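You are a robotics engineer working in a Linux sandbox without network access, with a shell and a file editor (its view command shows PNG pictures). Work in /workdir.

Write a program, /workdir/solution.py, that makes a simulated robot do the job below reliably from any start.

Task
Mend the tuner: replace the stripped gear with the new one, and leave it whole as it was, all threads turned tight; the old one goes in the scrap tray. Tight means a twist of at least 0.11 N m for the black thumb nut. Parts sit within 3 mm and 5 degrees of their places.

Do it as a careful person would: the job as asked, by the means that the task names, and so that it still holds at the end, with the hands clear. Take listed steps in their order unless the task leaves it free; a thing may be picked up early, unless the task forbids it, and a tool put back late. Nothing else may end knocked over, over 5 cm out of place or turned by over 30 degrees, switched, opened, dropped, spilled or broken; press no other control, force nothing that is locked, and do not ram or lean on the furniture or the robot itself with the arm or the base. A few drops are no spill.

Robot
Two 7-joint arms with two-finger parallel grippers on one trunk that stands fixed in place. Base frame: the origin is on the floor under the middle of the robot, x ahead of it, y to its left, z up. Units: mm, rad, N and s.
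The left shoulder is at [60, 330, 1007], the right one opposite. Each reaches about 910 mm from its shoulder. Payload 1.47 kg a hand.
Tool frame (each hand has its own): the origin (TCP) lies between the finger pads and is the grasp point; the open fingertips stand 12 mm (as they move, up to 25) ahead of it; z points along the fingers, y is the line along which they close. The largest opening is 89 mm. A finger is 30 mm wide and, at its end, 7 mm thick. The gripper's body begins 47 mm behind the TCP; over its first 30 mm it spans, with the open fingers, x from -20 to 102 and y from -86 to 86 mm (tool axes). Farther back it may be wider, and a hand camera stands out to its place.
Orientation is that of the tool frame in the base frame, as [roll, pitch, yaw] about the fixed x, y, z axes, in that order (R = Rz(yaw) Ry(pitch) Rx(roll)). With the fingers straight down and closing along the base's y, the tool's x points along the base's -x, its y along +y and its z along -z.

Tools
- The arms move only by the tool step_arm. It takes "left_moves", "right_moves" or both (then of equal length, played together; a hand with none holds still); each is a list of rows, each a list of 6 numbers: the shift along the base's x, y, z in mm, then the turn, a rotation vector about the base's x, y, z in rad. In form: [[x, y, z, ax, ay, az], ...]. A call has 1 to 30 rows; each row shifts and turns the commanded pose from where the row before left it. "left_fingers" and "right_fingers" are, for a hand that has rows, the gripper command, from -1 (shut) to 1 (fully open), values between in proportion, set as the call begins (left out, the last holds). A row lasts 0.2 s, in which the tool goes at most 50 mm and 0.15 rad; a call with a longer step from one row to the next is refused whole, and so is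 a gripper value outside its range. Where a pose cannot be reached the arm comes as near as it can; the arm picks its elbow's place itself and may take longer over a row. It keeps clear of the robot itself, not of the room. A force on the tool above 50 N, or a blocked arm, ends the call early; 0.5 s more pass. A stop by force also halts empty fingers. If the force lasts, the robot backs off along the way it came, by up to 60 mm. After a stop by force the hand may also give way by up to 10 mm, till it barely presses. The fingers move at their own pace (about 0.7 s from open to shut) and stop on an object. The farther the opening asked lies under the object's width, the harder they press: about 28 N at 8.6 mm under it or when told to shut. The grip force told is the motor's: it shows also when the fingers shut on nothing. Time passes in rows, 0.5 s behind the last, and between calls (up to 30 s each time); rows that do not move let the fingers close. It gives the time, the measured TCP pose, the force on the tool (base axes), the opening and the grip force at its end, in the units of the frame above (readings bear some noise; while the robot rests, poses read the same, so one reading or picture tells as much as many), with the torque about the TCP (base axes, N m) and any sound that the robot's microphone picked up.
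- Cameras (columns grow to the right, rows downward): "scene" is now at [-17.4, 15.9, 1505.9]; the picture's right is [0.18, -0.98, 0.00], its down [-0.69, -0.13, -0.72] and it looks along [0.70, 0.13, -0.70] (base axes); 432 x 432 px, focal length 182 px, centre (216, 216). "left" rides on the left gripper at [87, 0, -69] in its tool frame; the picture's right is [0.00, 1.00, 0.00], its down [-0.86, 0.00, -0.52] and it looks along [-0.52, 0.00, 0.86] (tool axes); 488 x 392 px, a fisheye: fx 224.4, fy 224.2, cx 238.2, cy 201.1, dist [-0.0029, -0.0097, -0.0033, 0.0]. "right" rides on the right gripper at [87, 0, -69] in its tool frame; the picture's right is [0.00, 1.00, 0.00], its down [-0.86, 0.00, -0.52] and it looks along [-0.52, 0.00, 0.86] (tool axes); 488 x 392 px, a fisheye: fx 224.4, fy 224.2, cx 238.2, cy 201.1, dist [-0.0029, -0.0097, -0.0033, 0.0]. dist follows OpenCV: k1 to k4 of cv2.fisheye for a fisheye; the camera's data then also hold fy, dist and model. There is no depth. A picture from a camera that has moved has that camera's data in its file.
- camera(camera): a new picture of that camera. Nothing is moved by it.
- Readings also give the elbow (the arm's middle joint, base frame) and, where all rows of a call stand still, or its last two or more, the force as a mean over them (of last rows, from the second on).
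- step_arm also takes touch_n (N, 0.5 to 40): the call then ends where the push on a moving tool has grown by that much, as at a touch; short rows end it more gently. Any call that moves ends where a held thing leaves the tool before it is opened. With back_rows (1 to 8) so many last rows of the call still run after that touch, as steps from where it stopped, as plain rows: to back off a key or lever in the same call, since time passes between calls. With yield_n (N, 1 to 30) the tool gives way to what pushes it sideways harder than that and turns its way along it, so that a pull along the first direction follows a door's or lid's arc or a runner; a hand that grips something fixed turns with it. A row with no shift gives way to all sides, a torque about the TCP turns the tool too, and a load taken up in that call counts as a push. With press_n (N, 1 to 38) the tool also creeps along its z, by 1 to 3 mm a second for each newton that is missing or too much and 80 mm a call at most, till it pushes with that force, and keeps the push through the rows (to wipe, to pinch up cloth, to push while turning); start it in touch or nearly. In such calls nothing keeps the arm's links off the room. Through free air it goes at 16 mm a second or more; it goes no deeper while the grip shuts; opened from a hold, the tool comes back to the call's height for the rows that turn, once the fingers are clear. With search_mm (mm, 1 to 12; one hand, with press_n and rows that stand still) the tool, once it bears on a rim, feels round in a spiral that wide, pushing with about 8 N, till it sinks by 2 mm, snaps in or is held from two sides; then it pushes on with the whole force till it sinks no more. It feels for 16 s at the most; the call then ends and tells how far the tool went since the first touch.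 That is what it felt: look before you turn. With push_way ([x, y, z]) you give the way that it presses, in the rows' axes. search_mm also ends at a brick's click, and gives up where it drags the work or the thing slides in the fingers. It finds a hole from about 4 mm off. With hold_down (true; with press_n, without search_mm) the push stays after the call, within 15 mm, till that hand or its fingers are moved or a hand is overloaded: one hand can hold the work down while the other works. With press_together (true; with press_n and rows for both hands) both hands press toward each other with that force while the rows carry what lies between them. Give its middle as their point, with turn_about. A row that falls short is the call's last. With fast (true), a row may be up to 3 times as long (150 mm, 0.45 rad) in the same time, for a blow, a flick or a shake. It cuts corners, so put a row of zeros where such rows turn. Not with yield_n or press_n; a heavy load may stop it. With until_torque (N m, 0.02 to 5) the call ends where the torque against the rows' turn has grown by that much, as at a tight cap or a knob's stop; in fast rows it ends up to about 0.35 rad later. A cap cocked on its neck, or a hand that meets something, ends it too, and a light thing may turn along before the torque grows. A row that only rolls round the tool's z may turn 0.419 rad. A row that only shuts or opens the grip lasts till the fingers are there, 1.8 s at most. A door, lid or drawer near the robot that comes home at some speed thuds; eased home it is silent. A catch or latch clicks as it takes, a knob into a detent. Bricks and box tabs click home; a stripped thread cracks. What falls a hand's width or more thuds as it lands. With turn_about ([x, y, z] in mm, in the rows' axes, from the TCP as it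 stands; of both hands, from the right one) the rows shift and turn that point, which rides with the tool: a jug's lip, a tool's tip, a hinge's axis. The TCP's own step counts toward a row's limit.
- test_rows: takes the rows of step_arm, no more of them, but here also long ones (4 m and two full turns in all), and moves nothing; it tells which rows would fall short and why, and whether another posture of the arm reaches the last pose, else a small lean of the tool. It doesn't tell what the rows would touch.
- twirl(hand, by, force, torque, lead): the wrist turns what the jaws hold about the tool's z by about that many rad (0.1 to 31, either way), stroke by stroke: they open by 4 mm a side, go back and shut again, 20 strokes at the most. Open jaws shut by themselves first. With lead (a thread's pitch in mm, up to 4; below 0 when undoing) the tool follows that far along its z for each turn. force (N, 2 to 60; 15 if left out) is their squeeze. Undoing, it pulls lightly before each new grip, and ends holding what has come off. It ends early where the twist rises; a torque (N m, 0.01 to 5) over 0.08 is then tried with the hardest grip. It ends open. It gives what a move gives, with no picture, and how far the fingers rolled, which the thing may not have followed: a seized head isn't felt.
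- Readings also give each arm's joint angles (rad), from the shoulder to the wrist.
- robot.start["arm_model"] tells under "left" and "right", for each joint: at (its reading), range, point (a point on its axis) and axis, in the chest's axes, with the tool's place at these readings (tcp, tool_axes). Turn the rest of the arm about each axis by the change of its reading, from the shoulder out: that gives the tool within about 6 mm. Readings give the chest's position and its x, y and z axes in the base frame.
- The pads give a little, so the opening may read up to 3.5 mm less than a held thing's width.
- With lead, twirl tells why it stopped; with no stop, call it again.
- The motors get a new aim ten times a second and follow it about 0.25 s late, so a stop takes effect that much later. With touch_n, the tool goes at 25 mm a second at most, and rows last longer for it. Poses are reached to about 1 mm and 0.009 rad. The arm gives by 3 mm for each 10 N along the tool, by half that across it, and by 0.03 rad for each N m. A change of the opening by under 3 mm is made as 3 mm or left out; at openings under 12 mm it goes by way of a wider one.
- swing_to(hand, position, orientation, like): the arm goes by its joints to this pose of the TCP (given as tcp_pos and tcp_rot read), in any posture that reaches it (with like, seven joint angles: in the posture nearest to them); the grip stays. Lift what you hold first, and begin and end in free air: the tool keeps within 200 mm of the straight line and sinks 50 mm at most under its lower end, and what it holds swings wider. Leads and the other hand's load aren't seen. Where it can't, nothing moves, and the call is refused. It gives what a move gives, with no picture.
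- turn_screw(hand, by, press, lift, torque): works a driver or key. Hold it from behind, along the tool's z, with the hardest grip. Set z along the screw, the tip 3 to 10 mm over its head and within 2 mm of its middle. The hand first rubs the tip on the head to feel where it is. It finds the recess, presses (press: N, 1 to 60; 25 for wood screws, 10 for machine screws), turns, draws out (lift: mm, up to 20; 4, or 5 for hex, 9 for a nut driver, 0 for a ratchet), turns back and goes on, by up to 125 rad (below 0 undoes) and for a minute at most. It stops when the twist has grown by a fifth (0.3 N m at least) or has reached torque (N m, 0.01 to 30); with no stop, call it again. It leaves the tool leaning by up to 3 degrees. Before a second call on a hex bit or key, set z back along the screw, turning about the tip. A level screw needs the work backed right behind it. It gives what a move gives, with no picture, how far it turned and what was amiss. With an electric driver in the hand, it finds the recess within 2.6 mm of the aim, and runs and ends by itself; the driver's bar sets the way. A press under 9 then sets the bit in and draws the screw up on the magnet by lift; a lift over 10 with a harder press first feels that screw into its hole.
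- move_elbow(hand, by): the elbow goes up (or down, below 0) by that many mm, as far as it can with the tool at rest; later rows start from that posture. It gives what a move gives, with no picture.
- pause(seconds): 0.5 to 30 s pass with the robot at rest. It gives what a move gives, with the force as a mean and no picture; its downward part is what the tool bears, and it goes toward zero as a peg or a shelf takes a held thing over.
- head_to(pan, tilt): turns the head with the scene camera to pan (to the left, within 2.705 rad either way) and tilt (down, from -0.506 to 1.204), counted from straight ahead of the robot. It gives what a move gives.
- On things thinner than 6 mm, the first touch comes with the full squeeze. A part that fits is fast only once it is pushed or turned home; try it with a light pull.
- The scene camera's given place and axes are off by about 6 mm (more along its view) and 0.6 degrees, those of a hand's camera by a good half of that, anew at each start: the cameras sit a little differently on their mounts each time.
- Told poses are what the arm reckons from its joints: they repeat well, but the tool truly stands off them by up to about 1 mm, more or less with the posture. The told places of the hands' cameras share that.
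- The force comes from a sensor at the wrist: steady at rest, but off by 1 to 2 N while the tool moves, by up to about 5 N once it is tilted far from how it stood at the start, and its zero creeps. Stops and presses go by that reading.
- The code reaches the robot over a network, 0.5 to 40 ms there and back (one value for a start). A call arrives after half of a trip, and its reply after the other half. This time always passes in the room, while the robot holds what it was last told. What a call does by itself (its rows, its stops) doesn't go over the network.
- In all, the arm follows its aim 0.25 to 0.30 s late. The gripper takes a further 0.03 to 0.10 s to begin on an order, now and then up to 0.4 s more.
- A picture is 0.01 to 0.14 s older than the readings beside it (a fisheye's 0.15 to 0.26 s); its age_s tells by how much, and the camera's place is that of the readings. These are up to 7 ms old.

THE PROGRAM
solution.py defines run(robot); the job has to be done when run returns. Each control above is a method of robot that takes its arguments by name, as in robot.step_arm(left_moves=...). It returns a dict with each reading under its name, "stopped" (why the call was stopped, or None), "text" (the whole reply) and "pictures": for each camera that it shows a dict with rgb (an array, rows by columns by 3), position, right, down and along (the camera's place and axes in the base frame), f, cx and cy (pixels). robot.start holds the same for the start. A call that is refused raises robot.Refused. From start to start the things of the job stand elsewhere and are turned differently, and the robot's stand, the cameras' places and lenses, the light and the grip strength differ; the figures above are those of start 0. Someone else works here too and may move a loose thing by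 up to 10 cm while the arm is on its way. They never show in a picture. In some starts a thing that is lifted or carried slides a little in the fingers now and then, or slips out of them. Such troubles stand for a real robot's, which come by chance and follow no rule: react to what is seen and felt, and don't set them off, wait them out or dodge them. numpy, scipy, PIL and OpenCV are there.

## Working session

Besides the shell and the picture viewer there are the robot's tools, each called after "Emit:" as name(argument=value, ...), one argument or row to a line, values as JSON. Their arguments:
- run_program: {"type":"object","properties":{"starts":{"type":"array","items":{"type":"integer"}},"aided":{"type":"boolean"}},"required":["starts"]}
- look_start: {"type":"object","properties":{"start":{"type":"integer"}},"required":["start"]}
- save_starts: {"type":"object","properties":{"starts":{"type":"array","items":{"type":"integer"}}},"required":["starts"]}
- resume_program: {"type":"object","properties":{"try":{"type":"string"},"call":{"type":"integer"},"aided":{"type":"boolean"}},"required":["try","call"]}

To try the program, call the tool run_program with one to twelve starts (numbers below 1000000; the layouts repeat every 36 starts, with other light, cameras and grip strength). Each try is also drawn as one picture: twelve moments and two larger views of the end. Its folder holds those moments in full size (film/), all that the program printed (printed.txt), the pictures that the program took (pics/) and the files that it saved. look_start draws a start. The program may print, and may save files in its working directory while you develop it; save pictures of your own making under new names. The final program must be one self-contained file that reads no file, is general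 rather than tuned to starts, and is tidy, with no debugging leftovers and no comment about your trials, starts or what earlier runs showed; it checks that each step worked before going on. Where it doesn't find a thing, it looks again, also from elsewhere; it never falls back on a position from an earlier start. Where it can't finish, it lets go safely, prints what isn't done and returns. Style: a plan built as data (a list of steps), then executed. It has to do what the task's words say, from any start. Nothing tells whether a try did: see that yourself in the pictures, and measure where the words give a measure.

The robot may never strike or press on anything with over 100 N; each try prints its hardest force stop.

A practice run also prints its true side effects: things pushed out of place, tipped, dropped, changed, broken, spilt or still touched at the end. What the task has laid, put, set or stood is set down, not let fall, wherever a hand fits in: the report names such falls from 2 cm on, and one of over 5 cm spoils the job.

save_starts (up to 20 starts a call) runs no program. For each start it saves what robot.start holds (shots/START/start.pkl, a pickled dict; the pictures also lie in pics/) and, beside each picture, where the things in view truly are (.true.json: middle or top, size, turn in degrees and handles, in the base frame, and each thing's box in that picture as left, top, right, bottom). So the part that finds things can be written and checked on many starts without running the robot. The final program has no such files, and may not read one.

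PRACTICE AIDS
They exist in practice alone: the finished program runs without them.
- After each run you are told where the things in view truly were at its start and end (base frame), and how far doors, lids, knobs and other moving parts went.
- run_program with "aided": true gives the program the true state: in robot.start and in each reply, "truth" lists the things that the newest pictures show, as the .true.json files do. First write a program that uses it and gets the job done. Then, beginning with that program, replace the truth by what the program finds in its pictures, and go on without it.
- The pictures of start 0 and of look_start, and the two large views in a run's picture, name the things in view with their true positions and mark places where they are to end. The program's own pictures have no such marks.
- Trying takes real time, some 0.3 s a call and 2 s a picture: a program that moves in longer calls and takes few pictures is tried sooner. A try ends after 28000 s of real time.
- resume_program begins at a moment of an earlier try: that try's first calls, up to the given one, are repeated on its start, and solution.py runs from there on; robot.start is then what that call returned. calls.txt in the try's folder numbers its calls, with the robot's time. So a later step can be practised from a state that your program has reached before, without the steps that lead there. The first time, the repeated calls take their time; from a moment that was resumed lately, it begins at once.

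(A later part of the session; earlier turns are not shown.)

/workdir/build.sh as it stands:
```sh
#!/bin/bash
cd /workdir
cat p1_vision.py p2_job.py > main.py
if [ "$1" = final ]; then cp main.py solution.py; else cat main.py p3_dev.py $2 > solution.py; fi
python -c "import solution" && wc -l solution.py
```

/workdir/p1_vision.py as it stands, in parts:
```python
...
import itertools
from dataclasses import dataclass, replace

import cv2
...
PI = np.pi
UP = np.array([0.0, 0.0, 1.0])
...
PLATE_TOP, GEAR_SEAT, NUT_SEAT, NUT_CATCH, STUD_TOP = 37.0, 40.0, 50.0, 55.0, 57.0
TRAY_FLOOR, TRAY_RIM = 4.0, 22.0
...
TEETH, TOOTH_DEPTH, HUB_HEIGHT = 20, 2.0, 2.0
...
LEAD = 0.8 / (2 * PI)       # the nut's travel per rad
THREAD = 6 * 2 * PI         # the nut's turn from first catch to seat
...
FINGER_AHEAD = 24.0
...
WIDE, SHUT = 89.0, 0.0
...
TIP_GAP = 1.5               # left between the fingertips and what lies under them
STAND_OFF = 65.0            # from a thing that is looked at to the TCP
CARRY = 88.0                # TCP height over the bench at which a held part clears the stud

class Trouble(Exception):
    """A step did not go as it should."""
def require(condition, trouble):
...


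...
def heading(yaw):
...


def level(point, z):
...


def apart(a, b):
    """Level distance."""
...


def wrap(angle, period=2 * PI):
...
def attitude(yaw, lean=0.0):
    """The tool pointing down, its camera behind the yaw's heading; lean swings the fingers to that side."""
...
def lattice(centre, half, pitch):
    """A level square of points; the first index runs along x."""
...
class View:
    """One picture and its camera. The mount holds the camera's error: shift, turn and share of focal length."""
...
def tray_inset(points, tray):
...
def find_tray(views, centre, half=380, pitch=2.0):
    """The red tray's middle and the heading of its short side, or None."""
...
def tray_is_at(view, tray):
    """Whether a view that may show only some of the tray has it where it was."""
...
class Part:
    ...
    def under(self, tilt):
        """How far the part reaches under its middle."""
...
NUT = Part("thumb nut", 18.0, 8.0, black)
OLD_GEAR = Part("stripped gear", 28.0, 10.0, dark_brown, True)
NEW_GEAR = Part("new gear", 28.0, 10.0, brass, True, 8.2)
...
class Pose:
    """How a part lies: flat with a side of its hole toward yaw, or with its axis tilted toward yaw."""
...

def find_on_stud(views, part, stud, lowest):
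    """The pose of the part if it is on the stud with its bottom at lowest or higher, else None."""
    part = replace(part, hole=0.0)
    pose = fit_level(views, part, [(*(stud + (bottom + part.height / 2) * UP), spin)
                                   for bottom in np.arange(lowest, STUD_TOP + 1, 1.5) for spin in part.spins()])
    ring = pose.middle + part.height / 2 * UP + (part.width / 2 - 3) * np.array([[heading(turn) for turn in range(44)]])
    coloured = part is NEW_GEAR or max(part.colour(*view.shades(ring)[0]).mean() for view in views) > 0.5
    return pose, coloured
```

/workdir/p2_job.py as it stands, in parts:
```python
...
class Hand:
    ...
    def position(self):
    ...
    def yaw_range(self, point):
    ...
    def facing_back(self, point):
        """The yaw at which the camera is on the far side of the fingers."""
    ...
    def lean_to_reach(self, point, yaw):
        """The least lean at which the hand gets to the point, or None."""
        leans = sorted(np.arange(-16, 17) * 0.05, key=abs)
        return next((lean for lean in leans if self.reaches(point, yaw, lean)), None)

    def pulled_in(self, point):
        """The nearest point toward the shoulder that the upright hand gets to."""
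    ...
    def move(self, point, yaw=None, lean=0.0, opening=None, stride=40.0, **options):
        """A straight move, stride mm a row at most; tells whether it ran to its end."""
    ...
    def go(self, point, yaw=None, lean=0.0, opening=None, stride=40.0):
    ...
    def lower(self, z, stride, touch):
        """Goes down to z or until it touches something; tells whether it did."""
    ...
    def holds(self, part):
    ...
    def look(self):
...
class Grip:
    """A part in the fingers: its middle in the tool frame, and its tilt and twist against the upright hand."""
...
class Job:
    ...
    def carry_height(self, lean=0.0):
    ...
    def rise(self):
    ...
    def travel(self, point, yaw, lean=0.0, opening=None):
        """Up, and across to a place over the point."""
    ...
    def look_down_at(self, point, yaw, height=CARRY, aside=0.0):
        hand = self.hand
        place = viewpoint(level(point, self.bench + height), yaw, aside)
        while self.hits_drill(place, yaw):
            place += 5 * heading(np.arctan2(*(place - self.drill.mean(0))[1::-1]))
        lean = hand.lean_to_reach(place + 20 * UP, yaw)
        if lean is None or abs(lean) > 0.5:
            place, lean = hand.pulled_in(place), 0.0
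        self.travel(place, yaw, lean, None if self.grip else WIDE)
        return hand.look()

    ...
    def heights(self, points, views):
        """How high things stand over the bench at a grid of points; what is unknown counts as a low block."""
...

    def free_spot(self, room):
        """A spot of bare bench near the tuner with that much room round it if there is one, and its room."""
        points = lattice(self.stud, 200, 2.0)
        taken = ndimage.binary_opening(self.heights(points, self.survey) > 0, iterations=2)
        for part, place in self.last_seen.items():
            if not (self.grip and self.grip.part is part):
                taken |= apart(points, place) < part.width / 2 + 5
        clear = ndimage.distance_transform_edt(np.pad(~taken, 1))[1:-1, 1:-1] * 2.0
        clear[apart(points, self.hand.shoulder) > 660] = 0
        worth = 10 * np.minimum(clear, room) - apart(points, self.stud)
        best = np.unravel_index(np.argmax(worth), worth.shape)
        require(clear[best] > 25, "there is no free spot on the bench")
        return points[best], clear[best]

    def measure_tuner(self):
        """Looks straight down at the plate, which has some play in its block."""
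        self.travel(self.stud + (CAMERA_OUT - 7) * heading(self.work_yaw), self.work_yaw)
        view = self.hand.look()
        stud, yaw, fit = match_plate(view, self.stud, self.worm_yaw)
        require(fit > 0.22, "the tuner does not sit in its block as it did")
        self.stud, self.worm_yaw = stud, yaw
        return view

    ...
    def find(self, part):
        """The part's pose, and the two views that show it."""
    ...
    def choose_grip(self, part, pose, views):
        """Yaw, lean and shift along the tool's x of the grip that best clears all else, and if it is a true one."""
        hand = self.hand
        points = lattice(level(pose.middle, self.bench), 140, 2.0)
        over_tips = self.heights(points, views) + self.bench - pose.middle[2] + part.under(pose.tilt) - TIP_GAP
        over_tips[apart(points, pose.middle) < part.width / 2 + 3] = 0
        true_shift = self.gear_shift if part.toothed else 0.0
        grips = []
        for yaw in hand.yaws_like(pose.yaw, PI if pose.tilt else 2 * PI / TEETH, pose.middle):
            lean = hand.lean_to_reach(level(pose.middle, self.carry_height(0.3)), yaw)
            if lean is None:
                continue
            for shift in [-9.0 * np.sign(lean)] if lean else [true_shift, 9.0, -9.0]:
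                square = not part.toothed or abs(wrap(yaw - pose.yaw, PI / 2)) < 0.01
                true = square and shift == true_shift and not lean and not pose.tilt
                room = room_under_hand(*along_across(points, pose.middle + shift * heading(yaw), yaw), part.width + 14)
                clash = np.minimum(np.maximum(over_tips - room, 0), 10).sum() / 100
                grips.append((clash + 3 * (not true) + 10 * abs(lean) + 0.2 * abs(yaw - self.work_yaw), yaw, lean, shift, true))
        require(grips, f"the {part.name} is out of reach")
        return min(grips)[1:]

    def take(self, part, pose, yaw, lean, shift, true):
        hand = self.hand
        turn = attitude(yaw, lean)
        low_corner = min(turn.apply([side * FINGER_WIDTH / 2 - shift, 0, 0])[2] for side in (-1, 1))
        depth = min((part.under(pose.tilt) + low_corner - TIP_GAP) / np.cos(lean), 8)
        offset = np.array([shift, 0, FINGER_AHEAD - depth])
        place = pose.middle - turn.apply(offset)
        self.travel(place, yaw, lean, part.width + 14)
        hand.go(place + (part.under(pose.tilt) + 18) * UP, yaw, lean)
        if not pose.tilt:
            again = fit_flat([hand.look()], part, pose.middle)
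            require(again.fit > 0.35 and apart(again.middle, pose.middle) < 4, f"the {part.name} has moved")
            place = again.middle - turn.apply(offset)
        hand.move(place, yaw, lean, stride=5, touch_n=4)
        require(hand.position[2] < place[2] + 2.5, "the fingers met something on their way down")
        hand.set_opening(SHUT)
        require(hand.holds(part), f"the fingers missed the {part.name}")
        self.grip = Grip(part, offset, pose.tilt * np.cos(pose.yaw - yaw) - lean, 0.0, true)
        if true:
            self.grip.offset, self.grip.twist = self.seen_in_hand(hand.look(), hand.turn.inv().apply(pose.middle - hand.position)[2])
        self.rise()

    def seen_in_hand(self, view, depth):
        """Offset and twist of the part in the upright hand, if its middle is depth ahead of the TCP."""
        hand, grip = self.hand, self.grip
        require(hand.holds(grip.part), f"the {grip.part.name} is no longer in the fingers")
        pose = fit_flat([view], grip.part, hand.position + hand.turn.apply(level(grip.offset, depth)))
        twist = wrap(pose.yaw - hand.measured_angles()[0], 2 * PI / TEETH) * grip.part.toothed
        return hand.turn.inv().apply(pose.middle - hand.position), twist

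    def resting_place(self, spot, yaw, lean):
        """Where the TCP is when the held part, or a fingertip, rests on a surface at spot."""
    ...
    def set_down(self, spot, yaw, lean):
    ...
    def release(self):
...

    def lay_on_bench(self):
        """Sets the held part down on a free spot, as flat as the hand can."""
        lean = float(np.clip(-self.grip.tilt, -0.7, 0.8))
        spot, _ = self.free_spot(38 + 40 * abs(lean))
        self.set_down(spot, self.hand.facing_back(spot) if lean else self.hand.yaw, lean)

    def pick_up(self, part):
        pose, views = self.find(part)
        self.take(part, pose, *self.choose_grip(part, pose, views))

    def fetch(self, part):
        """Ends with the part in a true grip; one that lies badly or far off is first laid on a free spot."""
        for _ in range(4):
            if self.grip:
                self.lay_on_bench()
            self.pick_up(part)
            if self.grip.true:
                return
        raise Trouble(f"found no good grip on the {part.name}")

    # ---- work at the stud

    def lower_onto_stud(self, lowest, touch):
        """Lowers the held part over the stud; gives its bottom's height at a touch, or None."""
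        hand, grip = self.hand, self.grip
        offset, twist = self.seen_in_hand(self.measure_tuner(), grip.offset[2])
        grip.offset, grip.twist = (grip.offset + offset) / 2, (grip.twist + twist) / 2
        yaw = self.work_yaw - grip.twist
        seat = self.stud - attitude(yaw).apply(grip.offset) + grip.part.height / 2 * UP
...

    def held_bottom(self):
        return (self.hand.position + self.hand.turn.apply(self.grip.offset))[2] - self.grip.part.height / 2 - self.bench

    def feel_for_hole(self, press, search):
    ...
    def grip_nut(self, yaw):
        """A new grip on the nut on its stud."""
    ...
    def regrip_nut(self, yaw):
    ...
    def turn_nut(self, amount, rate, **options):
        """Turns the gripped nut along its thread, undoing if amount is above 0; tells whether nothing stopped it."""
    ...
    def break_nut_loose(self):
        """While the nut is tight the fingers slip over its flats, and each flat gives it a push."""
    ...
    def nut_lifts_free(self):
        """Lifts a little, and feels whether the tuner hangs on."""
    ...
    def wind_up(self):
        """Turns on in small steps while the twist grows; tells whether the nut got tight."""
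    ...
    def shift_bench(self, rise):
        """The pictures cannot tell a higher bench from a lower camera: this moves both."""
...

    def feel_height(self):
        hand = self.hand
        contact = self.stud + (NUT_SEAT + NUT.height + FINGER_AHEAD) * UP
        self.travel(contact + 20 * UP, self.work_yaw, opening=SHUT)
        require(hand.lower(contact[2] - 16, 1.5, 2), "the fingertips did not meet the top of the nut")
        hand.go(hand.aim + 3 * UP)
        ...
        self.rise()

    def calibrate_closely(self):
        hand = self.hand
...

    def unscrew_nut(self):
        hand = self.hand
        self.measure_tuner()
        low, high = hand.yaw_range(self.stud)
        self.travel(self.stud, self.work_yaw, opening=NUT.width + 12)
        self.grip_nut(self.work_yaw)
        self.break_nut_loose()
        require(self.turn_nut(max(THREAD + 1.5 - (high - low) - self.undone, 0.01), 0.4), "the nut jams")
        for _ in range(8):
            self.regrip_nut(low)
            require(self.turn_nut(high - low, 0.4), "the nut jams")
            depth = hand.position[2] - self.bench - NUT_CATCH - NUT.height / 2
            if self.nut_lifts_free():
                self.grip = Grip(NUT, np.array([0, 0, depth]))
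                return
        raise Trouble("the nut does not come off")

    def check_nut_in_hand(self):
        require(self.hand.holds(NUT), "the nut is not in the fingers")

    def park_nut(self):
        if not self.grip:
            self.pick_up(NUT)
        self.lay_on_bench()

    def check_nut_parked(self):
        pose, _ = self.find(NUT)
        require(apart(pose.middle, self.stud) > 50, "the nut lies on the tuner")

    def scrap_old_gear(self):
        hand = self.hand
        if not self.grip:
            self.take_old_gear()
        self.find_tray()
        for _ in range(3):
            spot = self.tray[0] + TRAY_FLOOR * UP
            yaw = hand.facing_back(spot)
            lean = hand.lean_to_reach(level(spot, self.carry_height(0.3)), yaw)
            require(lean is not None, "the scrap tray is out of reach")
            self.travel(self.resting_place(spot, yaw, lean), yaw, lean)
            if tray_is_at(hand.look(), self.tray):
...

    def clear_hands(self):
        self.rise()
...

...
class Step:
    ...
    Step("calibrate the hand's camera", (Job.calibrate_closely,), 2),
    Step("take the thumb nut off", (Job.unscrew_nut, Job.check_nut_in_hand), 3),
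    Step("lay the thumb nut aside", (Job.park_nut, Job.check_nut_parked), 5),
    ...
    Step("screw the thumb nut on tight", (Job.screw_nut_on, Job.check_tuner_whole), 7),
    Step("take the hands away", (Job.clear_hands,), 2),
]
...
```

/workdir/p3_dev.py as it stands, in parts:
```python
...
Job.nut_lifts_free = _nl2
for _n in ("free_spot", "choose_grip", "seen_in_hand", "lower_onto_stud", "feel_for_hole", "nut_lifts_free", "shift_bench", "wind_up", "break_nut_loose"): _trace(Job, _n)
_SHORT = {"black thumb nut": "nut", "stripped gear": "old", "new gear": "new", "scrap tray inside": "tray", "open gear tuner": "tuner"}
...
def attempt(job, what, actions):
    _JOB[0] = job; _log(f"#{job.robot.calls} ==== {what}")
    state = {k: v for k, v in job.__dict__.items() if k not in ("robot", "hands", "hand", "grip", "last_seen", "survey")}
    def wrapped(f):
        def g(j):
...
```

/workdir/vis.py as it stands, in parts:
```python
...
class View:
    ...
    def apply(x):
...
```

```bash
cd /workdir && python - <<'E'
p=open('p1_vision.py').read()
p=p[:p.index("\n\ndef find_on_stud")]
p=p.replace("from dataclasses import dataclass, replace\n","from dataclasses import dataclass\n")
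p=p.replace("CARRY = 88.0 ","CARRY = 90.0 ")
open('p1_vision.py','w').write(p)

j=open('p2_job.py').read()
j=j.replace('''        lean = hand.lean_to_reach(place + 20 * UP, yaw)
        if lean is None or abs(lean) > 0.5:
            place, lean = hand.pulled_in(place), 0.0
''','''        lean = hand.lean_to_reach(place + 20 * UP, yaw)
        if lean is None or lean > 0.5:
            place, lean = hand.pulled_in(place), 0.0
''')
j=j.replace('''        leans = sorted(np.arange(-16, 17) * 0.05, key=abs)
''','''        leans = np.arange(17 if abs(yaw - self.facing_back(point)) < 0.8 else 1) * 0.05
''')
j=j.replace("for shift in [-9.0 * np.sign(lean)] if lean else","for shift in [-9.0] if lean else").replace("10 * abs(lean) + 0.2","10 * lean + 0.2")
# spots
a=j.index("    def free_spot"); b=j.index("    def measure_tuner")
j=j[:a]+'''    def free_spot(self, room, lane=0.0):
        """A spot of bare bench near the tuner, and the room round it and round a lane from it toward the robot."""
        points = lattice(self.stud, 240, 2.0)
        taken = ndimage.binary_opening(self.heights(points, self.survey) > 0, iterations=2)
        for part, place in self.last_seen.items():
            if not (self.grip and self.grip.part is part):
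                taken |= apart(points, place) < part.width / 2 + 5
        clear = ndimage.distance_transform_edt(np.pad(~taken, 1))[1:-1, 1:-1] * 2.0
        back = (self.hand.shoulder - points)[..., :2] / apart(points, self.hand.shoulder)[..., None]
        clear = np.min([ndimage.map_coordinates(clear, np.indices(clear.shape) + np.moveaxis(back, -1, 0) * far / 2, order=1)
                        for far in np.linspace(0, lane, 4)], axis=0)
        clear[apart(points, self.hand.shoulder) > 660] = 0
        worth = 10 * np.minimum(clear, room) - apart(points, self.stud)
        best = np.unravel_index(np.argmax(worth), worth.shape)
        require(clear[best] > 25, "there is no free spot on the bench")
        return points[best], clear[best]

'''+j[b:]
j=j.replace("depth = min((part.under(pose.tilt) + low_corner - TIP_GAP) / np.cos(lean), 8)","depth = min((part.under(pose.tilt) + low_corner - TIP_GAP * np.cos(lean) ** 2) / np.cos(lean), 8)")
a=j.index("    def lay_on_bench"); b=j.index("    def pick_up")
j=j[:a]+'''    def lay_on_bench(self):
        """Sets the held part down on a free spot, leaning the hand if that is needed for it to fall flat."""
        tilt = wrap(self.grip.tilt + 0.3, PI) - 0.3
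        if abs(tilt) < 0.7:
            return self.set_down(self.free_spot(38)[0], self.hand.yaw, 0.0)
        spot, _ = self.free_spot(50, 80)
        self.set_down(spot, self.hand.facing_back(spot), 0.8 if tilt < 0 else -0.5)

    def turn_over(self):
        """Stands the held part on its edge and tips it on over, each time from a grip by the fingers' corner."""
        part = self.grip.part
        spot, _ = self.free_spot(50, 100)
        yaw = self.hand.facing_back(spot)
        self.set_down(spot, yaw, 0.0)
        for on_edge, lean, shift, new_lean in ((False, 1.05, -12.0, -0.35), (True, 0.9, -9.0, 0.0)):
            pose, _ = self.find(part)
            if apart(pose.middle, spot) > 30 or (abs(pose.tilt) > 1) != on_edge:
                return
            self.take(part, pose, yaw + on_edge * wrap(pose.yaw - yaw, PI), lean, shift, False)
            self.set_down(spot, yaw, new_lean)

'''+j[b:]
a=j.index("    def lower_onto_stud"); b=j.index("    def held_bottom")
j=j[:a]+'''    def feel_top(self, opening=11.0, doubt=4.0):
        """The height of what sits round the stud; the fingertips pass the stud itself unless they are shut."""
        hand = self.hand
        place = self.stud + self.gear_shift * heading(self.work_yaw) + FINGER_AHEAD * UP
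        self.travel(place + (NUT_CATCH + NUT.height + doubt) * UP, self.work_yaw, opening=opening)
        hand.lower(place[2] + GEAR_SEAT + 3, 1.2, 3)
        top = hand.position[2] - place[2]
        self.rise()
        return top

    def lower_onto_stud(self, lowest, touch):
        """Lowers the held part over the stud; gives its bottom's height at a touch, or None."""
        hand, grip = self.hand, self.grip
        for _ in range(3):
            yaw = self.work_yaw - grip.twist
            self.travel(self.stud - attitude(yaw).apply(grip.offset), yaw)
            offset, twist = self.seen_in_hand(hand.look(), grip.offset[2])
            slid = apart(offset, grip.offset) > 1.2
            share = 1.0 if slid else 0.5
            grip.offset, grip.twist = grip.offset + share * (offset - grip.offset), grip.twist + share * (twist - grip.twist)
            if not slid:
                break
        yaw = self.work_yaw - grip.twist
        seat = self.stud - attitude(yaw).apply(grip.offset) + grip.part.height / 2 * UP
        touched = not hand.move(seat + (STUD_TOP + 1) * UP, yaw, stride=1.5, touch_n=touch)
        touched = touched or hand.lower(seat[2] + lowest, 0.7, touch)
        require(hand.holds(grip.part), f"the {grip.part.name} is no longer in the fingers")
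        return self.held_bottom() if touched else None

'''+j[b:]
j=j.replace("2 * PI / TEETH) * grip.part.toothed\n        return hand.turn","2 * PI / TEETH) * grip.part.toothed\n        return hand.turn")
a=j.index("    def feel_height"); b=j.index("    def calibrate_closely")
j=j[:a]+'''    def feel_height(self):
        self.shift_bench(self.feel_top(SHUT, 16) - NUT_SEAT - NUT.height)
        require(abs(self.feel_top(SHUT) - NUT_SEAT - NUT.height) < 1, "the fingertips did not meet the top of the nut")

'''+j[b:]
a=j.index("    def unscrew_nut"); b=j.index("    def clear_hands")
j=j[:a]+'''    def unscrew_nut(self):
        hand = self.hand
        if self.grip:
            return
        self.measure_tuner()
        if self.undone >= THREAD and self.feel_top() < NUT_CATCH:
            return
        low, high = hand.yaw_range(self.stud)
        self.travel(self.stud, self.work_yaw, opening=NUT.width + 12)
        self.grip_nut(self.work_yaw)
        self.break_nut_loose()
        require(self.turn_nut(max(THREAD + 1.5 - (high - low) - self.undone, 0.01), 0.4), "the nut jams")
        for _ in range(8):
            self.regrip_nut(low)
            require(self.turn_nut(high - low, 0.4), "the nut jams")
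            depth = hand.position[2] - self.bench - NUT_CATCH - NUT.height / 2
            self.last_seen[NUT] = self.stud
            if self.nut_lifts_free():
                self.grip = Grip(NUT, np.array([0, 0, depth]))
                return
        raise Trouble("the nut does not come off")

    def lies_aside(self, pose):
        return pose.middle[2] < self.bench + 7 and apart(pose.middle, self.stud) > 45

    def park_nut(self):
        if not self.grip:
            pose, views = self.find(NUT)
            if self.lies_aside(pose):
                return
            self.take(NUT, pose, *self.choose_grip(NUT, pose, views))
        self.lay_on_bench()

    def check_nut_parked(self):
        require(self.lies_aside(self.find(NUT)[0]), "the nut does not lie on the bench")

    def take_old_gear(self):
        if self.grip:
            return
        self.find_tray()
        self.measure_tuner()
        if OLD_GEAR in self.last_seen:
            top = self.feel_top()
            if top < GEAR_SEAT + 6:
                return self.pick_up(OLD_GEAR)
        else:
            top = GEAR_SEAT + OLD_GEAR.height
        self.take_from_stud(OLD_GEAR, top)

    def take_from_stud(self, gear, top):
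        pose = Pose(self.stud + (top - gear.height / 2) * UP, self.worm_yaw, 0.0, 1.0)
        self.last_seen[gear] = pose.middle
        self.take(gear, pose, self.work_yaw, 0.0, self.gear_shift, False, look=False)

    def scrap_old_gear(self):
        hand = self.hand
        for _ in range(3):
            spot = level(self.tray[0], self.bench + TRAY_FLOOR)
            yaw = hand.facing_back(spot)
            lean = hand.lean_to_reach(level(spot, self.carry_height(0.3)), yaw)
            require(lean is not None, "the scrap tray is out of reach")
            self.travel(self.resting_place(spot, yaw, lean), yaw, lean)
            if tray_is_at(hand.look(), self.tray):
                return self.set_down(spot, yaw, lean)
            self.find_tray()
        raise Trouble("the scrap tray is not where it seems to be")

    def check_old_gear_scrapped(self):
        pose, views = self.find(OLD_GEAR)
        self.tray = find_tray(views, self.tray[0]) or self.tray
        require(tray_inset(pose.middle, self.tray) > 12 and pose.middle[2] < self.bench + TRAY_RIM,
                "the stripped gear is not in the tray")

    def take_new_gear(self):
        if not self.grip:
            self.measure_tuner()
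            if apart(self.last_seen.get(NEW_GEAR, np.zeros(3)), self.stud) < 15:
                top = self.feel_top()
                if top > GEAR_SEAT + 6:
                    self.take_from_stud(NEW_GEAR, top)
        self.fetch(NEW_GEAR)

    def fit_new_gear(self):
        hand = self.hand
        bottom = self.lower_onto_stud(GEAR_SEAT - 2, 3)
        for twist in (0.0, 0.06, -0.12):
            if bottom is None or bottom < GEAR_SEAT + 1.5:
                break
            if twist:
                hand.go(hand.aim + 2 * UP, hand.yaw + twist)
            bottom = self.feel_for_hole(6, 3)
        self.release()

    def check_new_gear_seated(self):
        self.measure_tuner()
        require(abs(self.feel_top() - GEAR_SEAT - NEW_GEAR.height) < 1.5, "the new gear is not on its seat")

    def start_nut(self):
        if not self.grip and apart(self.last_seen[NUT], self.stud) < 15:
            self.measure_tuner()
            top = self.feel_top()
            if top > NUT_CATCH:
                self.undone = (top - NUT_SEAT - NUT.height) / LEAD
                self.travel(self.stud, self.work_yaw, opening=NUT.width + 12)
                return self.grip_nut(self.work_yaw)
        self.fetch(NUT)
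        bottom = self.lower_onto_stud(NUT_SEAT + 2, 2)
        if bottom is None:
            self.turn_over()
            raise Trouble("the nut's thread did not catch, so it was turned over")
        if bottom > NUT_CATCH + 1.2:
            self.feel_for_hole(4, 2.5)
        self.last_seen[NUT], self.grip, self.undone = self.stud, None, THREAD

    def tighten_nut(self):
        self.turn_nut(min(3.5 - self.undone, -0.01), 0.4)
        while self.undone > -10:
            if not self.turn_nut(-10.1 - self.undone, 0.05, until_torque=0.05) and self.wind_up():
                return self.release()
        self.release()
        self.undone = THREAD
        self.unscrew_nut()
        raise Trouble("the nut turned without getting tight")

    def check_tuner_whole(self):
        self.measure_tuner()
        require(abs(self.feel_top() - NUT_SEAT - NUT.height) < 1.5, "the nut is not down on the gear")

'''+j[b:]
j=j.replace("def take(self, part, pose, yaw, lean, shift, true):","def take(self, part, pose, yaw, lean, shift, true, look=True):").replace("        if not pose.tilt:\n            again","        if look and not pose.tilt:\n            again")
a=j.index('    Step("take the thumb nut off"'); b=j.index('    Step("take the hands away"')
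j=j[:a]+'''    Step("take the thumb nut off and lay it aside", (Job.unscrew_nut, Job.park_nut, Job.check_nut_parked), 6),
    Step("put the stripped gear in the scrap tray", (Job.take_old_gear, Job.scrap_old_gear, Job.check_old_gear_scrapped), 7),
    Step("seat the new gear", (Job.take_new_gear, Job.fit_new_gear, Job.check_new_gear_seated), 8),
    Step("screw the thumb nut on tight", (Job.start_nut, Job.tighten_nut, Job.check_tuner_whole), 8),
'''+j[b:]
open('p2_job.py','w').write(j)

d=open('p3_dev.py').read()
d=d.replace('"wind_up", "break_nut_loose"','"wind_up", "break_nut_loose", "feel_top"')
d=d.replace('''    state = {k: v for k, v in job.__dict__.items() if k not in ("robot", "hands", "hand", "grip", "last_seen", "survey")}
''','''    if job.hand and not job.grip and what.startswith(("take the thumb", "put", "seat", "screw")):
        st = {k: v for k, v in job.__dict__.items() if k not in ("robot", "hands", "hand", "grip", "last_seen", "survey")}
        _pk.dump(dict(st=st, hand=job.hand.name, mount=job.hand.mount, seen={p.name: x for p, x in job.last_seen.items()}, survey=[v.picture for v in job.survey]), open(f"state{job.robot.calls:03d}.pk", "wb"))
''')
d+='''
def _restore(robot, path):
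    s = _pk.load(open(path, "rb")); job = Job(robot); job.__dict__.update(s["st"]); _JOB[0] = job
    job.hand = job.hands[s["hand"] == "right"]; job.hand.mount = s["mount"]
    job.last_seen = {p: s["seen"][p.name] for p in (NUT, OLD_GEAR, NEW_GEAR) if p.name in s["seen"]}
    job.survey = [View(p, s["mount"]) for p in s["survey"]]
    return job
'''
open('p3_dev.py','w').write(d)
E
./build.sh dev
```

```text
1452 solution.py
```

Emit:
run_program(
  starts=[1,9,11,17,24,26,8,20],
  aided=true,
)

```text
start 1: the program ran to its end; ended at 484 s after 287 calls; force stops 0; side effects: none; picture: runs/022_start1/film.png
truly, at the start (base frame, mm): new gear middle [566.0, -227.0, 865.0], turned 173.0 degrees; black thumb nut middle [566.0, -42.0, 914.0], turned -135.0 degrees; stripped gear middle [566.0, -42.0, 905.0], turned -135.0 degrees; scrap tray inside top [686.0, 102.0, 864.0], turned -134.0 degrees; open gear tuner middle [541.0, -30.0, 893.0], turned -135.0 degrees; maple chip middle [530.0, -332.0, 864.0], turned -158.0 degrees; drill chuck middle [721.0, -311.0, 1137.0], turned to 0.0 degrees (shut 0.0, open 360.0); drill quill middle [721.0, -311.0, 1210.0], slid to -0.0 (shut 0.0, open 60.0); drill feed lever middle [670.0, -373.0, 1306.0], turned to -0.0 degrees (shut 0.0, open 100.0); scrap tray middle [686.0, 102.0, 871.0], turned -134.0 degrees
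truly, at the end (base frame, mm): new gear middle [566.0, -43.0, 905.0], turned 133.0 degrees; black thumb nut middle [566.0, -43.0, 914.0], turned 14.0 degrees; stripped gear middle [686.0, 101.0, 869.0], turned -146.0 degrees; scrap tray inside top [686.0, 102.0, 864.0], turned -134.0 degrees; open gear tuner middle [542.0, -30.0, 893.0], turned -136.0 degrees; maple chip middle [530.0, -332.0, 864.0], turned -158.0 degrees; drill switch middle [682.0, -271.0, 1249.0], turned to -12.0 degrees (shut -12.0, open 12.0); drill chuck middle [721.0, -311.0, 1137.0], turned to 0.0 degrees (shut 0.0, open 360.0); drill quill middle [721.0, -311.0, 1210.0], slid to -0.0 (shut 0.0, open 60.0); drill feed lever middle [670.0, -373.0, 1306.0], turned to -0.0 degrees (shut 0.0, open 100.0)
truly, parts that move: drill chuck turns from 0 (shut) to 360 (open) degrees: 0 at the start, 0 to 0 on the way, 0 at the end; drill quill slides from 0 (shut) to 60 (open) mm: -0 at the start, -0 to -0 on the way, -0 at the end; drill feed lever turns from 0 (shut) to 100 (open) degrees: -0 at the start, -0 to -0 on the way, -0 at the end; drill switch turns from -12 (shut) to 12 (open) degrees: -12 at the start, -12 to -12 on the way, -12 at the end; beige wood slides from 0 (shut) to 15 (open) mm: 0 at the start, 0 to 0 on the way, 0 at the end; beige wood slides from 0 (shut) to 4 (open) mm: 0 at the start, 0 to 0 on the way, 0 at the end
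screw the thumb nut on tight: the thumb nut has moved
The tuner is mended.
t=484 real=502

start 9: the program ran to its end; ended at 390 s after 221 calls; force stops 0; side effects: none; picture: runs/022_start9/film.png
truly, at the start (base frame, mm): new gear middle [568.0, -51.0, 865.0], turned -144.0 degrees; black thumb nut middle [601.0, 64.0, 914.0], turned -135.0 degrees; stripped gear middle [601.0, 64.0, 905.0], turned -135.0 degrees; scrap tray inside top [720.0, 140.0, 864.0], turned -160.0 degrees; drill switch middle [717.0, -165.0, 1249.0], turned to -12.0 degrees (shut -12.0, open 12.0); drill feed lever middle [705.0, -267.0, 1306.0], turned to -0.0 degrees (shut 0.0, open 100.0); open gear tuner middle [577.0, 76.0, 893.0], turned -135.0 degrees; drill chuck middle [757.0, -205.0, 1137.0], turned to 0.0 degrees (shut 0.0, open 360.0); maple chip middle [566.0, -226.0, 864.0], turned -158.0 degrees
truly, at the end (base frame, mm): new gear middle [601.0, 63.0, 905.0], turned -136.0 degrees; black thumb nut middle [601.0, 63.0, 914.0], turned -12.0 degrees; stripped gear middle [722.0, 138.0, 869.0], turned 164.0 degrees; scrap tray inside top [720.0, 140.0, 864.0], turned -160.0 degrees; open gear tuner middle [577.0, 76.0, 893.0], turned -136.0 degrees; maple chip middle [566.0, -226.0, 864.0], turned -158.0 degrees
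truly, parts that move: drill switch turns from -12 (shut) to 12 (open) degrees: -12 at the start, -12 to -12 on the way, -12 at the end; drill feed lever turns from 0 (shut) to 100 (open) degrees: -0 at the start, -0 to -0 on the way, -0 at the end; drill chuck turns from 0 (shut) to 360 (open) degrees: 0 at the start, 0 to 0 on the way, 0 at the end; drill quill slides from 0 (shut) to 60 (open) mm: -0 at the start, -0 to -0 on the way, -0 at the end; beige wood slides from 0 (shut) to 15 (open) mm: 0 at the start, 0 to 0 on the way, 0 at the end; beige wood slides from 0 (shut) to 4 (open) mm: 0 at the start, 0 to 0 on the way, 0 at the end
The tuner is mended.
t=390 real=392

start 11: the program ran to its end; ended at 385 s after 222 calls; force stops 0; side effects: none; picture: runs/022_start11/film.png
truly, at the start (base frame, mm): new gear middle [489.0, -122.0, 865.0], turned -159.0 degrees; stripped gear middle [601.0, -78.0, 905.0], turned -135.0 degrees; scrap tray inside top [721.0, 15.0, 864.0], turned -153.0 degrees; open gear tuner middle [577.0, -66.0, 893.0], turned -135.0 degrees; drill switch middle [717.0, -307.0, 1249.0], turned to -12.0 degrees (shut -12.0, open 12.0); drill feed lever middle [705.0, -409.0, 1306.0], turned to -0.0 degrees (shut 0.0, open 100.0); drill quill middle [757.0, -346.0, 1210.0], slid to -0.0 (shut 0.0, open 60.0)
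truly, at the end (base frame, mm): new gear middle [601.0, -78.0, 905.0], turned -137.0 degrees; black thumb nut middle [601.0, -78.0, 914.0], turned 0.0 degrees; stripped gear middle [721.0, 14.0, 869.0], turned -153.0 degrees; scrap tray inside top [721.0, 15.0, 864.0], turned -153.0 degrees; open gear tuner middle [577.0, -65.0, 893.0], turned -136.0 degrees; maple chip middle [566.0, -368.0, 864.0], turned -158.0 degrees; drill switch middle [717.0, -307.0, 1249.0], turned to -12.0 degrees (shut -12.0, open 12.0); drill chuck middle [757.0, -346.0, 1137.0], turned to 0.0 degrees (shut 0.0, open 360.0)
truly, parts that move: drill switch turns from -12 (shut) to 12 (open) degrees: -12 at the start, -12 to -12 on the way, -12 at the end; drill feed lever turns from 0 (shut) to 100 (open) degrees: -0 at the start, -0 to -0 on the way, -0 at the end; drill quill slides from 0 (shut) to 60 (open) mm: -0 at the start, -0 to -0 on the way, -0 at the end; drill chuck turns from 0 (shut) to 360 (open) degrees: 0 at the start, 0 to 0 on the way, 0 at the end; beige wood slides from 0 (shut) to 15 (open) mm: 0 at the start, 0 to 0 on the way, 0 at the end; beige wood slides from 0 (shut) to 4 (open) mm: 0 at the start, 0 to 0 on the way, 0 at the end
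The tuner is mended.
t=385 real=405

start 17: the program ran to its end; ended at 429 s after 234 calls; force stops 0; side effects: none; picture: runs/022_start17/film.png
truly, at the start (base frame, mm): new gear middle [467.0, 26.0, 865.0], turned 80.0 degrees; black thumb nut middle [636.0, 28.0, 914.0], turned -135.0 degrees; stripped gear middle [636.0, 28.0, 905.0], turned -135.0 degrees; scrap tray inside top [748.0, 130.0, 864.0], turned -107.0 degrees; open gear tuner middle [612.0, 40.0, 893.0], turned -135.0 degrees; drill feed lever middle [740.0, -303.0, 1306.0], turned to -0.0 degrees (shut 0.0, open 100.0); drill quill middle [792.0, -240.0, 1210.0], slid to -0.0 (shut 0.0, open 60.0); drill chuck middle [792.0, -240.0, 1137.0], turned to 0.0 degrees (shut 0.0, open 360.0); maple chip middle [601.0, -262.0, 864.0], turned -158.0 degrees
truly, at the end (base frame, mm): new gear middle [637.0, 28.0, 905.0], turned 43.0 degrees; black thumb nut middle [637.0, 28.0, 914.0], turned 4.0 degrees; stripped gear middle [743.0, 132.0, 869.0], turned 164.0 degrees; scrap tray inside top [748.0, 130.0, 864.0], turned -107.0 degrees; open gear tuner middle [613.0, 40.0, 893.0], turned -136.0 degrees; maple chip middle [601.0, -262.0, 864.0], turned -158.0 degrees
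truly, parts that move: drill feed lever turns from 0 (shut) to 100 (open) degrees: -0 at the start, -0 to -0 on the way, -0 at the end; drill quill slides from 0 (shut) to 60 (open) mm: -0 at the start, -0 to -0 on the way, -0 at the end; drill chuck turns from 0 (shut) to 360 (open) degrees: 0 at the start, 0 to 0 on the way, 0 at the end; drill switch turns from -12 (shut) to 12 (open) degrees: -12 at the start, -12 to -12 on the way, -12 at the end; beige wood slides from 0 (shut) to 15 (open) mm: 0 at the start, 0 to 0 on the way, 0 at the end; beige wood slides from 0 (shut) to 4 (open) mm: 0 at the start, 0 to 0 on the way, 0 at the end
The tuner is mended.
t=429 real=432

start 24: the program ran to its end; ended at 374 s after 219 calls; force stops 0; side effects: none; picture: runs/022_start24/film.png
truly, at the start (base frame, mm): new gear middle [419.0, 61.0, 865.0], turned -24.0 degrees; black thumb nut middle [530.0, 64.0, 914.0], turned -135.0 degrees; stripped gear middle [530.0, 64.0, 905.0], turned -135.0 degrees; scrap tray inside top [670.0, 145.0, 864.0], turned -141.0 degrees; drill chuck middle [686.0, -205.0, 1137.0], turned to 0.0 degrees (shut 0.0, open 360.0); drill feed lever middle [634.0, -267.0, 1306.0], turned to -0.0 degrees (shut 0.0, open 100.0); open gear tuner middle [506.0, 76.0, 893.0], turned -135.0 degrees; maple chip middle [495.0, -226.0, 864.0], turned -158.0 degrees; walnut chip middle [672.0, -14.0, 865.0], turned -146.0 degrees
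truly, at the end (base frame, mm): new gear middle [531.0, 63.0, 905.0], turned -47.0 degrees; black thumb nut middle [531.0, 63.0, 914.0], turned -1.0 degrees; stripped gear middle [671.0, 144.0, 869.0], turned 170.0 degrees; scrap tray inside top [670.0, 145.0, 864.0], turned -141.0 degrees; open gear tuner middle [507.0, 76.0, 893.0], turned -136.0 degrees; maple chip middle [495.0, -226.0, 864.0], turned -158.0 degrees; drill feed lever middle [634.0, -267.0, 1306.0], turned to -0.0 degrees (shut 0.0, open 100.0); scrap tray middle [670.0, 145.0, 871.0], turned -141.0 degrees; drill switch middle [646.0, -165.0, 1249.0], turned to -12.0 degrees (shut -12.0, open 12.0); drill chuck middle [686.0, -205.0, 1137.0], turned to 0.0 degrees (shut 0.0, open 360.0); drill quill middle [686.0, -205.0, 1210.0], slid to -0.0 (shut 0.0, open 60.0)
truly, parts that move: drill chuck turns from 0 (shut) to 360 (open) degrees: 0 at the start, 0 to 0 on the way, 0 at the end; drill feed lever turns from 0 (shut) to 100 (open) degrees: -0 at the start, -0 to -0 on the way, -0 at the end; drill switch turns from -12 (shut) to 12 (open) degrees: -12 at the start, -12 to -12 on the way, -12 at the end; drill quill slides from 0 (shut) to 60 (open) mm: -0 at the start, -0 to -0 on the way, -0 at the end; beige wood slides from 0 (shut) to 15 (open) mm: 0 at the start, 0 to 0 on the way, 0 at the end; beige wood slides from 0 (shut) to 4 (open) mm: 0 at the start, 0 to 0 on the way, 0 at the end
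The tuner is mended.
t=374 real=388

start 26: the program ran to its end; ended at 397 s after 228 calls; force stops 0; side effects: none; picture: runs/022_start26/film.png
truly, at the start (base frame, mm): new gear middle [651.0, -82.0, 865.0], turned 29.0 degrees; black thumb nut middle [601.0, 64.0, 914.0], turned -135.0 degrees; stripped gear middle [601.0, 64.0, 905.0], turned -135.0 degrees; scrap tray inside top [651.0, 183.0, 864.0], turned -134.0 degrees; drill switch middle [717.0, -165.0, 1249.0], turned to -12.0 degrees (shut -12.0, open 12.0); open gear tuner middle [577.0, 76.0, 893.0], turned -135.0 degrees; maple chip middle [566.0, -226.0, 864.0], turned -158.0 degrees; scrap tray middle [651.0, 183.0, 871.0], turned -134.0 degrees; drill quill middle [757.0, -205.0, 1210.0], slid to -0.0 (shut 0.0, open 60.0); drill chuck middle [757.0, -205.0, 1137.0], turned to 0.0 degrees (shut 0.0, open 360.0)
truly, at the end (base frame, mm): new gear middle [601.0, 63.0, 905.0], turned -47.0 degrees; black thumb nut middle [601.0, 63.0, 914.0], turned 2.0 degrees; stripped gear middle [652.0, 184.0, 869.0], turned -139.0 degrees; scrap tray inside top [651.0, 183.0, 864.0], turned -134.0 degrees; maple chip middle [566.0, -226.0, 864.0], turned -158.0 degrees; drill switch middle [717.0, -165.0, 1249.0], turned to -12.0 degrees (shut -12.0, open 12.0); drill feed lever middle [705.0, -267.0, 1306.0], turned to -0.0 degrees (shut 0.0, open 100.0); drill chuck middle [757.0, -205.0, 1137.0], turned to 0.0 degrees (shut 0.0, open 360.0); open gear tuner middle [577.0, 76.0, 893.0], turned -136.0 degrees; drill quill middle [757.0, -205.0, 1210.0], slid to -0.0 (shut 0.0, open 60.0)
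truly, parts that move: drill switch turns from -12 (shut) to 12 (open) degrees: -12 at the start, -12 to -12 on the way, -12 at the end; drill quill slides from 0 (shut) to 60 (open) mm: -0 at the start, -0 to -0 on the way, -0 at the end; drill chuck turns from 0 (shut) to 360 (open) degrees: 0 at the start, 0 to 0 on the way, 0 at the end; drill feed lever turns from 0 (shut) to 100 (open) degrees: -0 at the start, -0 to -0 on the way, -0 at the end; beige wood slides from 0 (shut) to 15 (open) mm: 0 at the start, 0 to 0 on the way, 0 at the end; beige wood slides from 0 (shut) to 4 (open) mm: 0 at the start, 0 to 0 on the way, 0 at the end
The tuner is mended.
t=397 real=398

start 8: the program ran to its end; ended at 384 s after 213 calls; force stops 0; side effects: none; picture: runs/022_start8/film.png
truly, at the start (base frame, mm): new gear middle [720.0, -92.0, 865.0], turned -125.0 degrees; black thumb nut middle [636.0, -42.0, 914.0], turned -135.0 degrees; stripped gear middle [636.0, -42.0, 905.0], turned -135.0 degrees; scrap tray inside top [521.0, -187.0, 864.0], turned 56.0 degrees; scrap tray middle [521.0, -187.0, 871.0], turned 56.0 degrees; open gear tuner middle [612.0, -30.0, 893.0], turned -135.0 degrees; drill switch middle [752.0, -271.0, 1249.0], turned to -12.0 degrees (shut -12.0, open 12.0); maple chip middle [601.0, -332.0, 864.0], turned -158.0 degrees
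truly, at the end (base frame, mm): new gear middle [720.0, -92.0, 865.0], turned -125.0 degrees; black thumb nut middle [670.0, -119.0, 864.0], turned -4.0 degrees; stripped gear middle [523.0, -187.0, 869.0], turned 157.0 degrees; scrap tray inside top [521.0, -187.0, 864.0], turned 56.0 degrees; open gear tuner middle [612.0, -31.0, 893.0], turned -135.0 degrees; walnut chip middle [778.0, -120.0, 865.0], turned -146.0 degrees; beige wood middle [849.0, -99.0, 883.0], slid to 0.0 (shut 0.0, open 15.0); maple chip middle [838.0, -46.0, 865.0], turned -116.0 degrees; maple heel block middle [849.0, -99.0, 875.0], turned -135.0 degrees; scrap tray middle [521.0, -187.0, 871.0], turned 56.0 degrees; walnut heel block middle [880.0, -173.0, 875.0], turned -135.0 degrees; mahogany brace middle [928.0, -58.0, 869.0], turned -135.0 degrees; maple chip middle [601.0, -332.0, 864.0], turned -158.0 degrees; beige wood middle [963.0, -93.0, 869.0], slid to 0.0 (shut 0.0, open 4.0); maple brace middle [963.0, -16.0, 869.0], turned -135.0 degrees; drill chuck middle [792.0, -311.0, 1137.0], turned to 0.0 degrees (shut 0.0, open 360.0)
truly, parts that move: drill switch turns from -12 (shut) to 12 (open) degrees: -12 at the start, -12 to -12 on the way, -12 at the end; drill chuck turns from 0 (shut) to 360 (open) degrees: 0 at the start, 0 to 0 on the way, 0 at the end; drill quill slides from 0 (shut) to 60 (open) mm: -0 at the start, -0 to -0 on the way, -0 at the end; drill feed lever turns from 0 (shut) to 100 (open) degrees: -0 at the start, -0 to -0 on the way, -0 at the end; beige wood slides from 0 (shut) to 15 (open) mm: 0 at the start, 0 to 0 on the way, 0 at the end; beige wood slides from 0 (shut) to 4 (open) mm: 0 at the start, 0 to 0 on the way, 0 at the end
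put the stripped gear in the scrap tray: the part slipped out of the fingers
put the stripped gear in the scrap tray: the stripped gear is not in the tray
put the stripped gear in the scrap tray: the stripped gear is out of reach
put the stripped gear in the scrap tray: the stripped gear is out of reach
put the stripped gear in the scrap tray: the hand did not get where it was sent
put the stripped gear in the scrap tray: the hand did not get where it was sent
put the stripped gear in the scrap tray: the hand did not get where it was sent
let go: the hand did not get where it was sent
Not done: put the stripped gear in the scrap tray; seat the new gear; screw the thumb nut on tight; take the hands away
t=384 real=344

start 20: the program ran to its end; ended at 445 s after 250 calls; force stops 0; side effects: none; picture: runs/022_start20/film.png
truly, at the start (base frame, mm): new gear middle [640.0, -100.0, 865.0], turned 168.0 degrees; black thumb nut middle [636.0, 28.0, 914.0], turned -135.0 degrees; stripped gear middle [636.0, 28.0, 905.0], turned -135.0 degrees; scrap tray inside top [739.0, 144.0, 864.0], turned -154.0 degrees; open gear tuner middle [612.0, 40.0, 893.0], turned -135.0 degrees; drill feed lever middle [740.0, -303.0, 1306.0], turned to -0.0 degrees (shut 0.0, open 100.0); drill chuck middle [792.0, -240.0, 1137.0], turned to 0.0 degrees (shut 0.0, open 360.0)
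truly, at the end (base frame, mm): new gear middle [637.0, 28.0, 905.0], turned 134.0 degrees; black thumb nut middle [637.0, 28.0, 914.0], turned -2.0 degrees; stripped gear middle [741.0, 142.0, 869.0], turned 164.0 degrees; scrap tray inside top [739.0, 144.0, 864.0], turned -154.0 degrees; open gear tuner middle [613.0, 40.0, 893.0], turned -136.0 degrees; maple chip middle [601.0, -262.0, 864.0], turned -158.0 degrees
truly, parts that move: drill feed lever turns from 0 (shut) to 100 (open) degrees: -0 at the start, -0 to -0 on the way, -0 at the end; drill chuck turns from 0 (shut) to 360 (open) degrees: 0 at the start, 0 to 0 on the way, 0 at the end; drill switch turns from -12 (shut) to 12 (open) degrees: -12 at the start, -12 to -12 on the way, -12 at the end; drill quill slides from 0 (shut) to 60 (open) mm: -0 at the start, -0 to -0 on the way, -0 at the end; beige wood slides from 0 (shut) to 15 (open) mm: 0 at the start, 0 to 0 on the way, 0 at the end; beige wood slides from 0 (shut) to 4 (open) mm: 0 at the start, 0 to 0 on the way, 0 at the end
seat the new gear: the part slipped out of the fingers
The tuner is mended.
t=445 real=444
```

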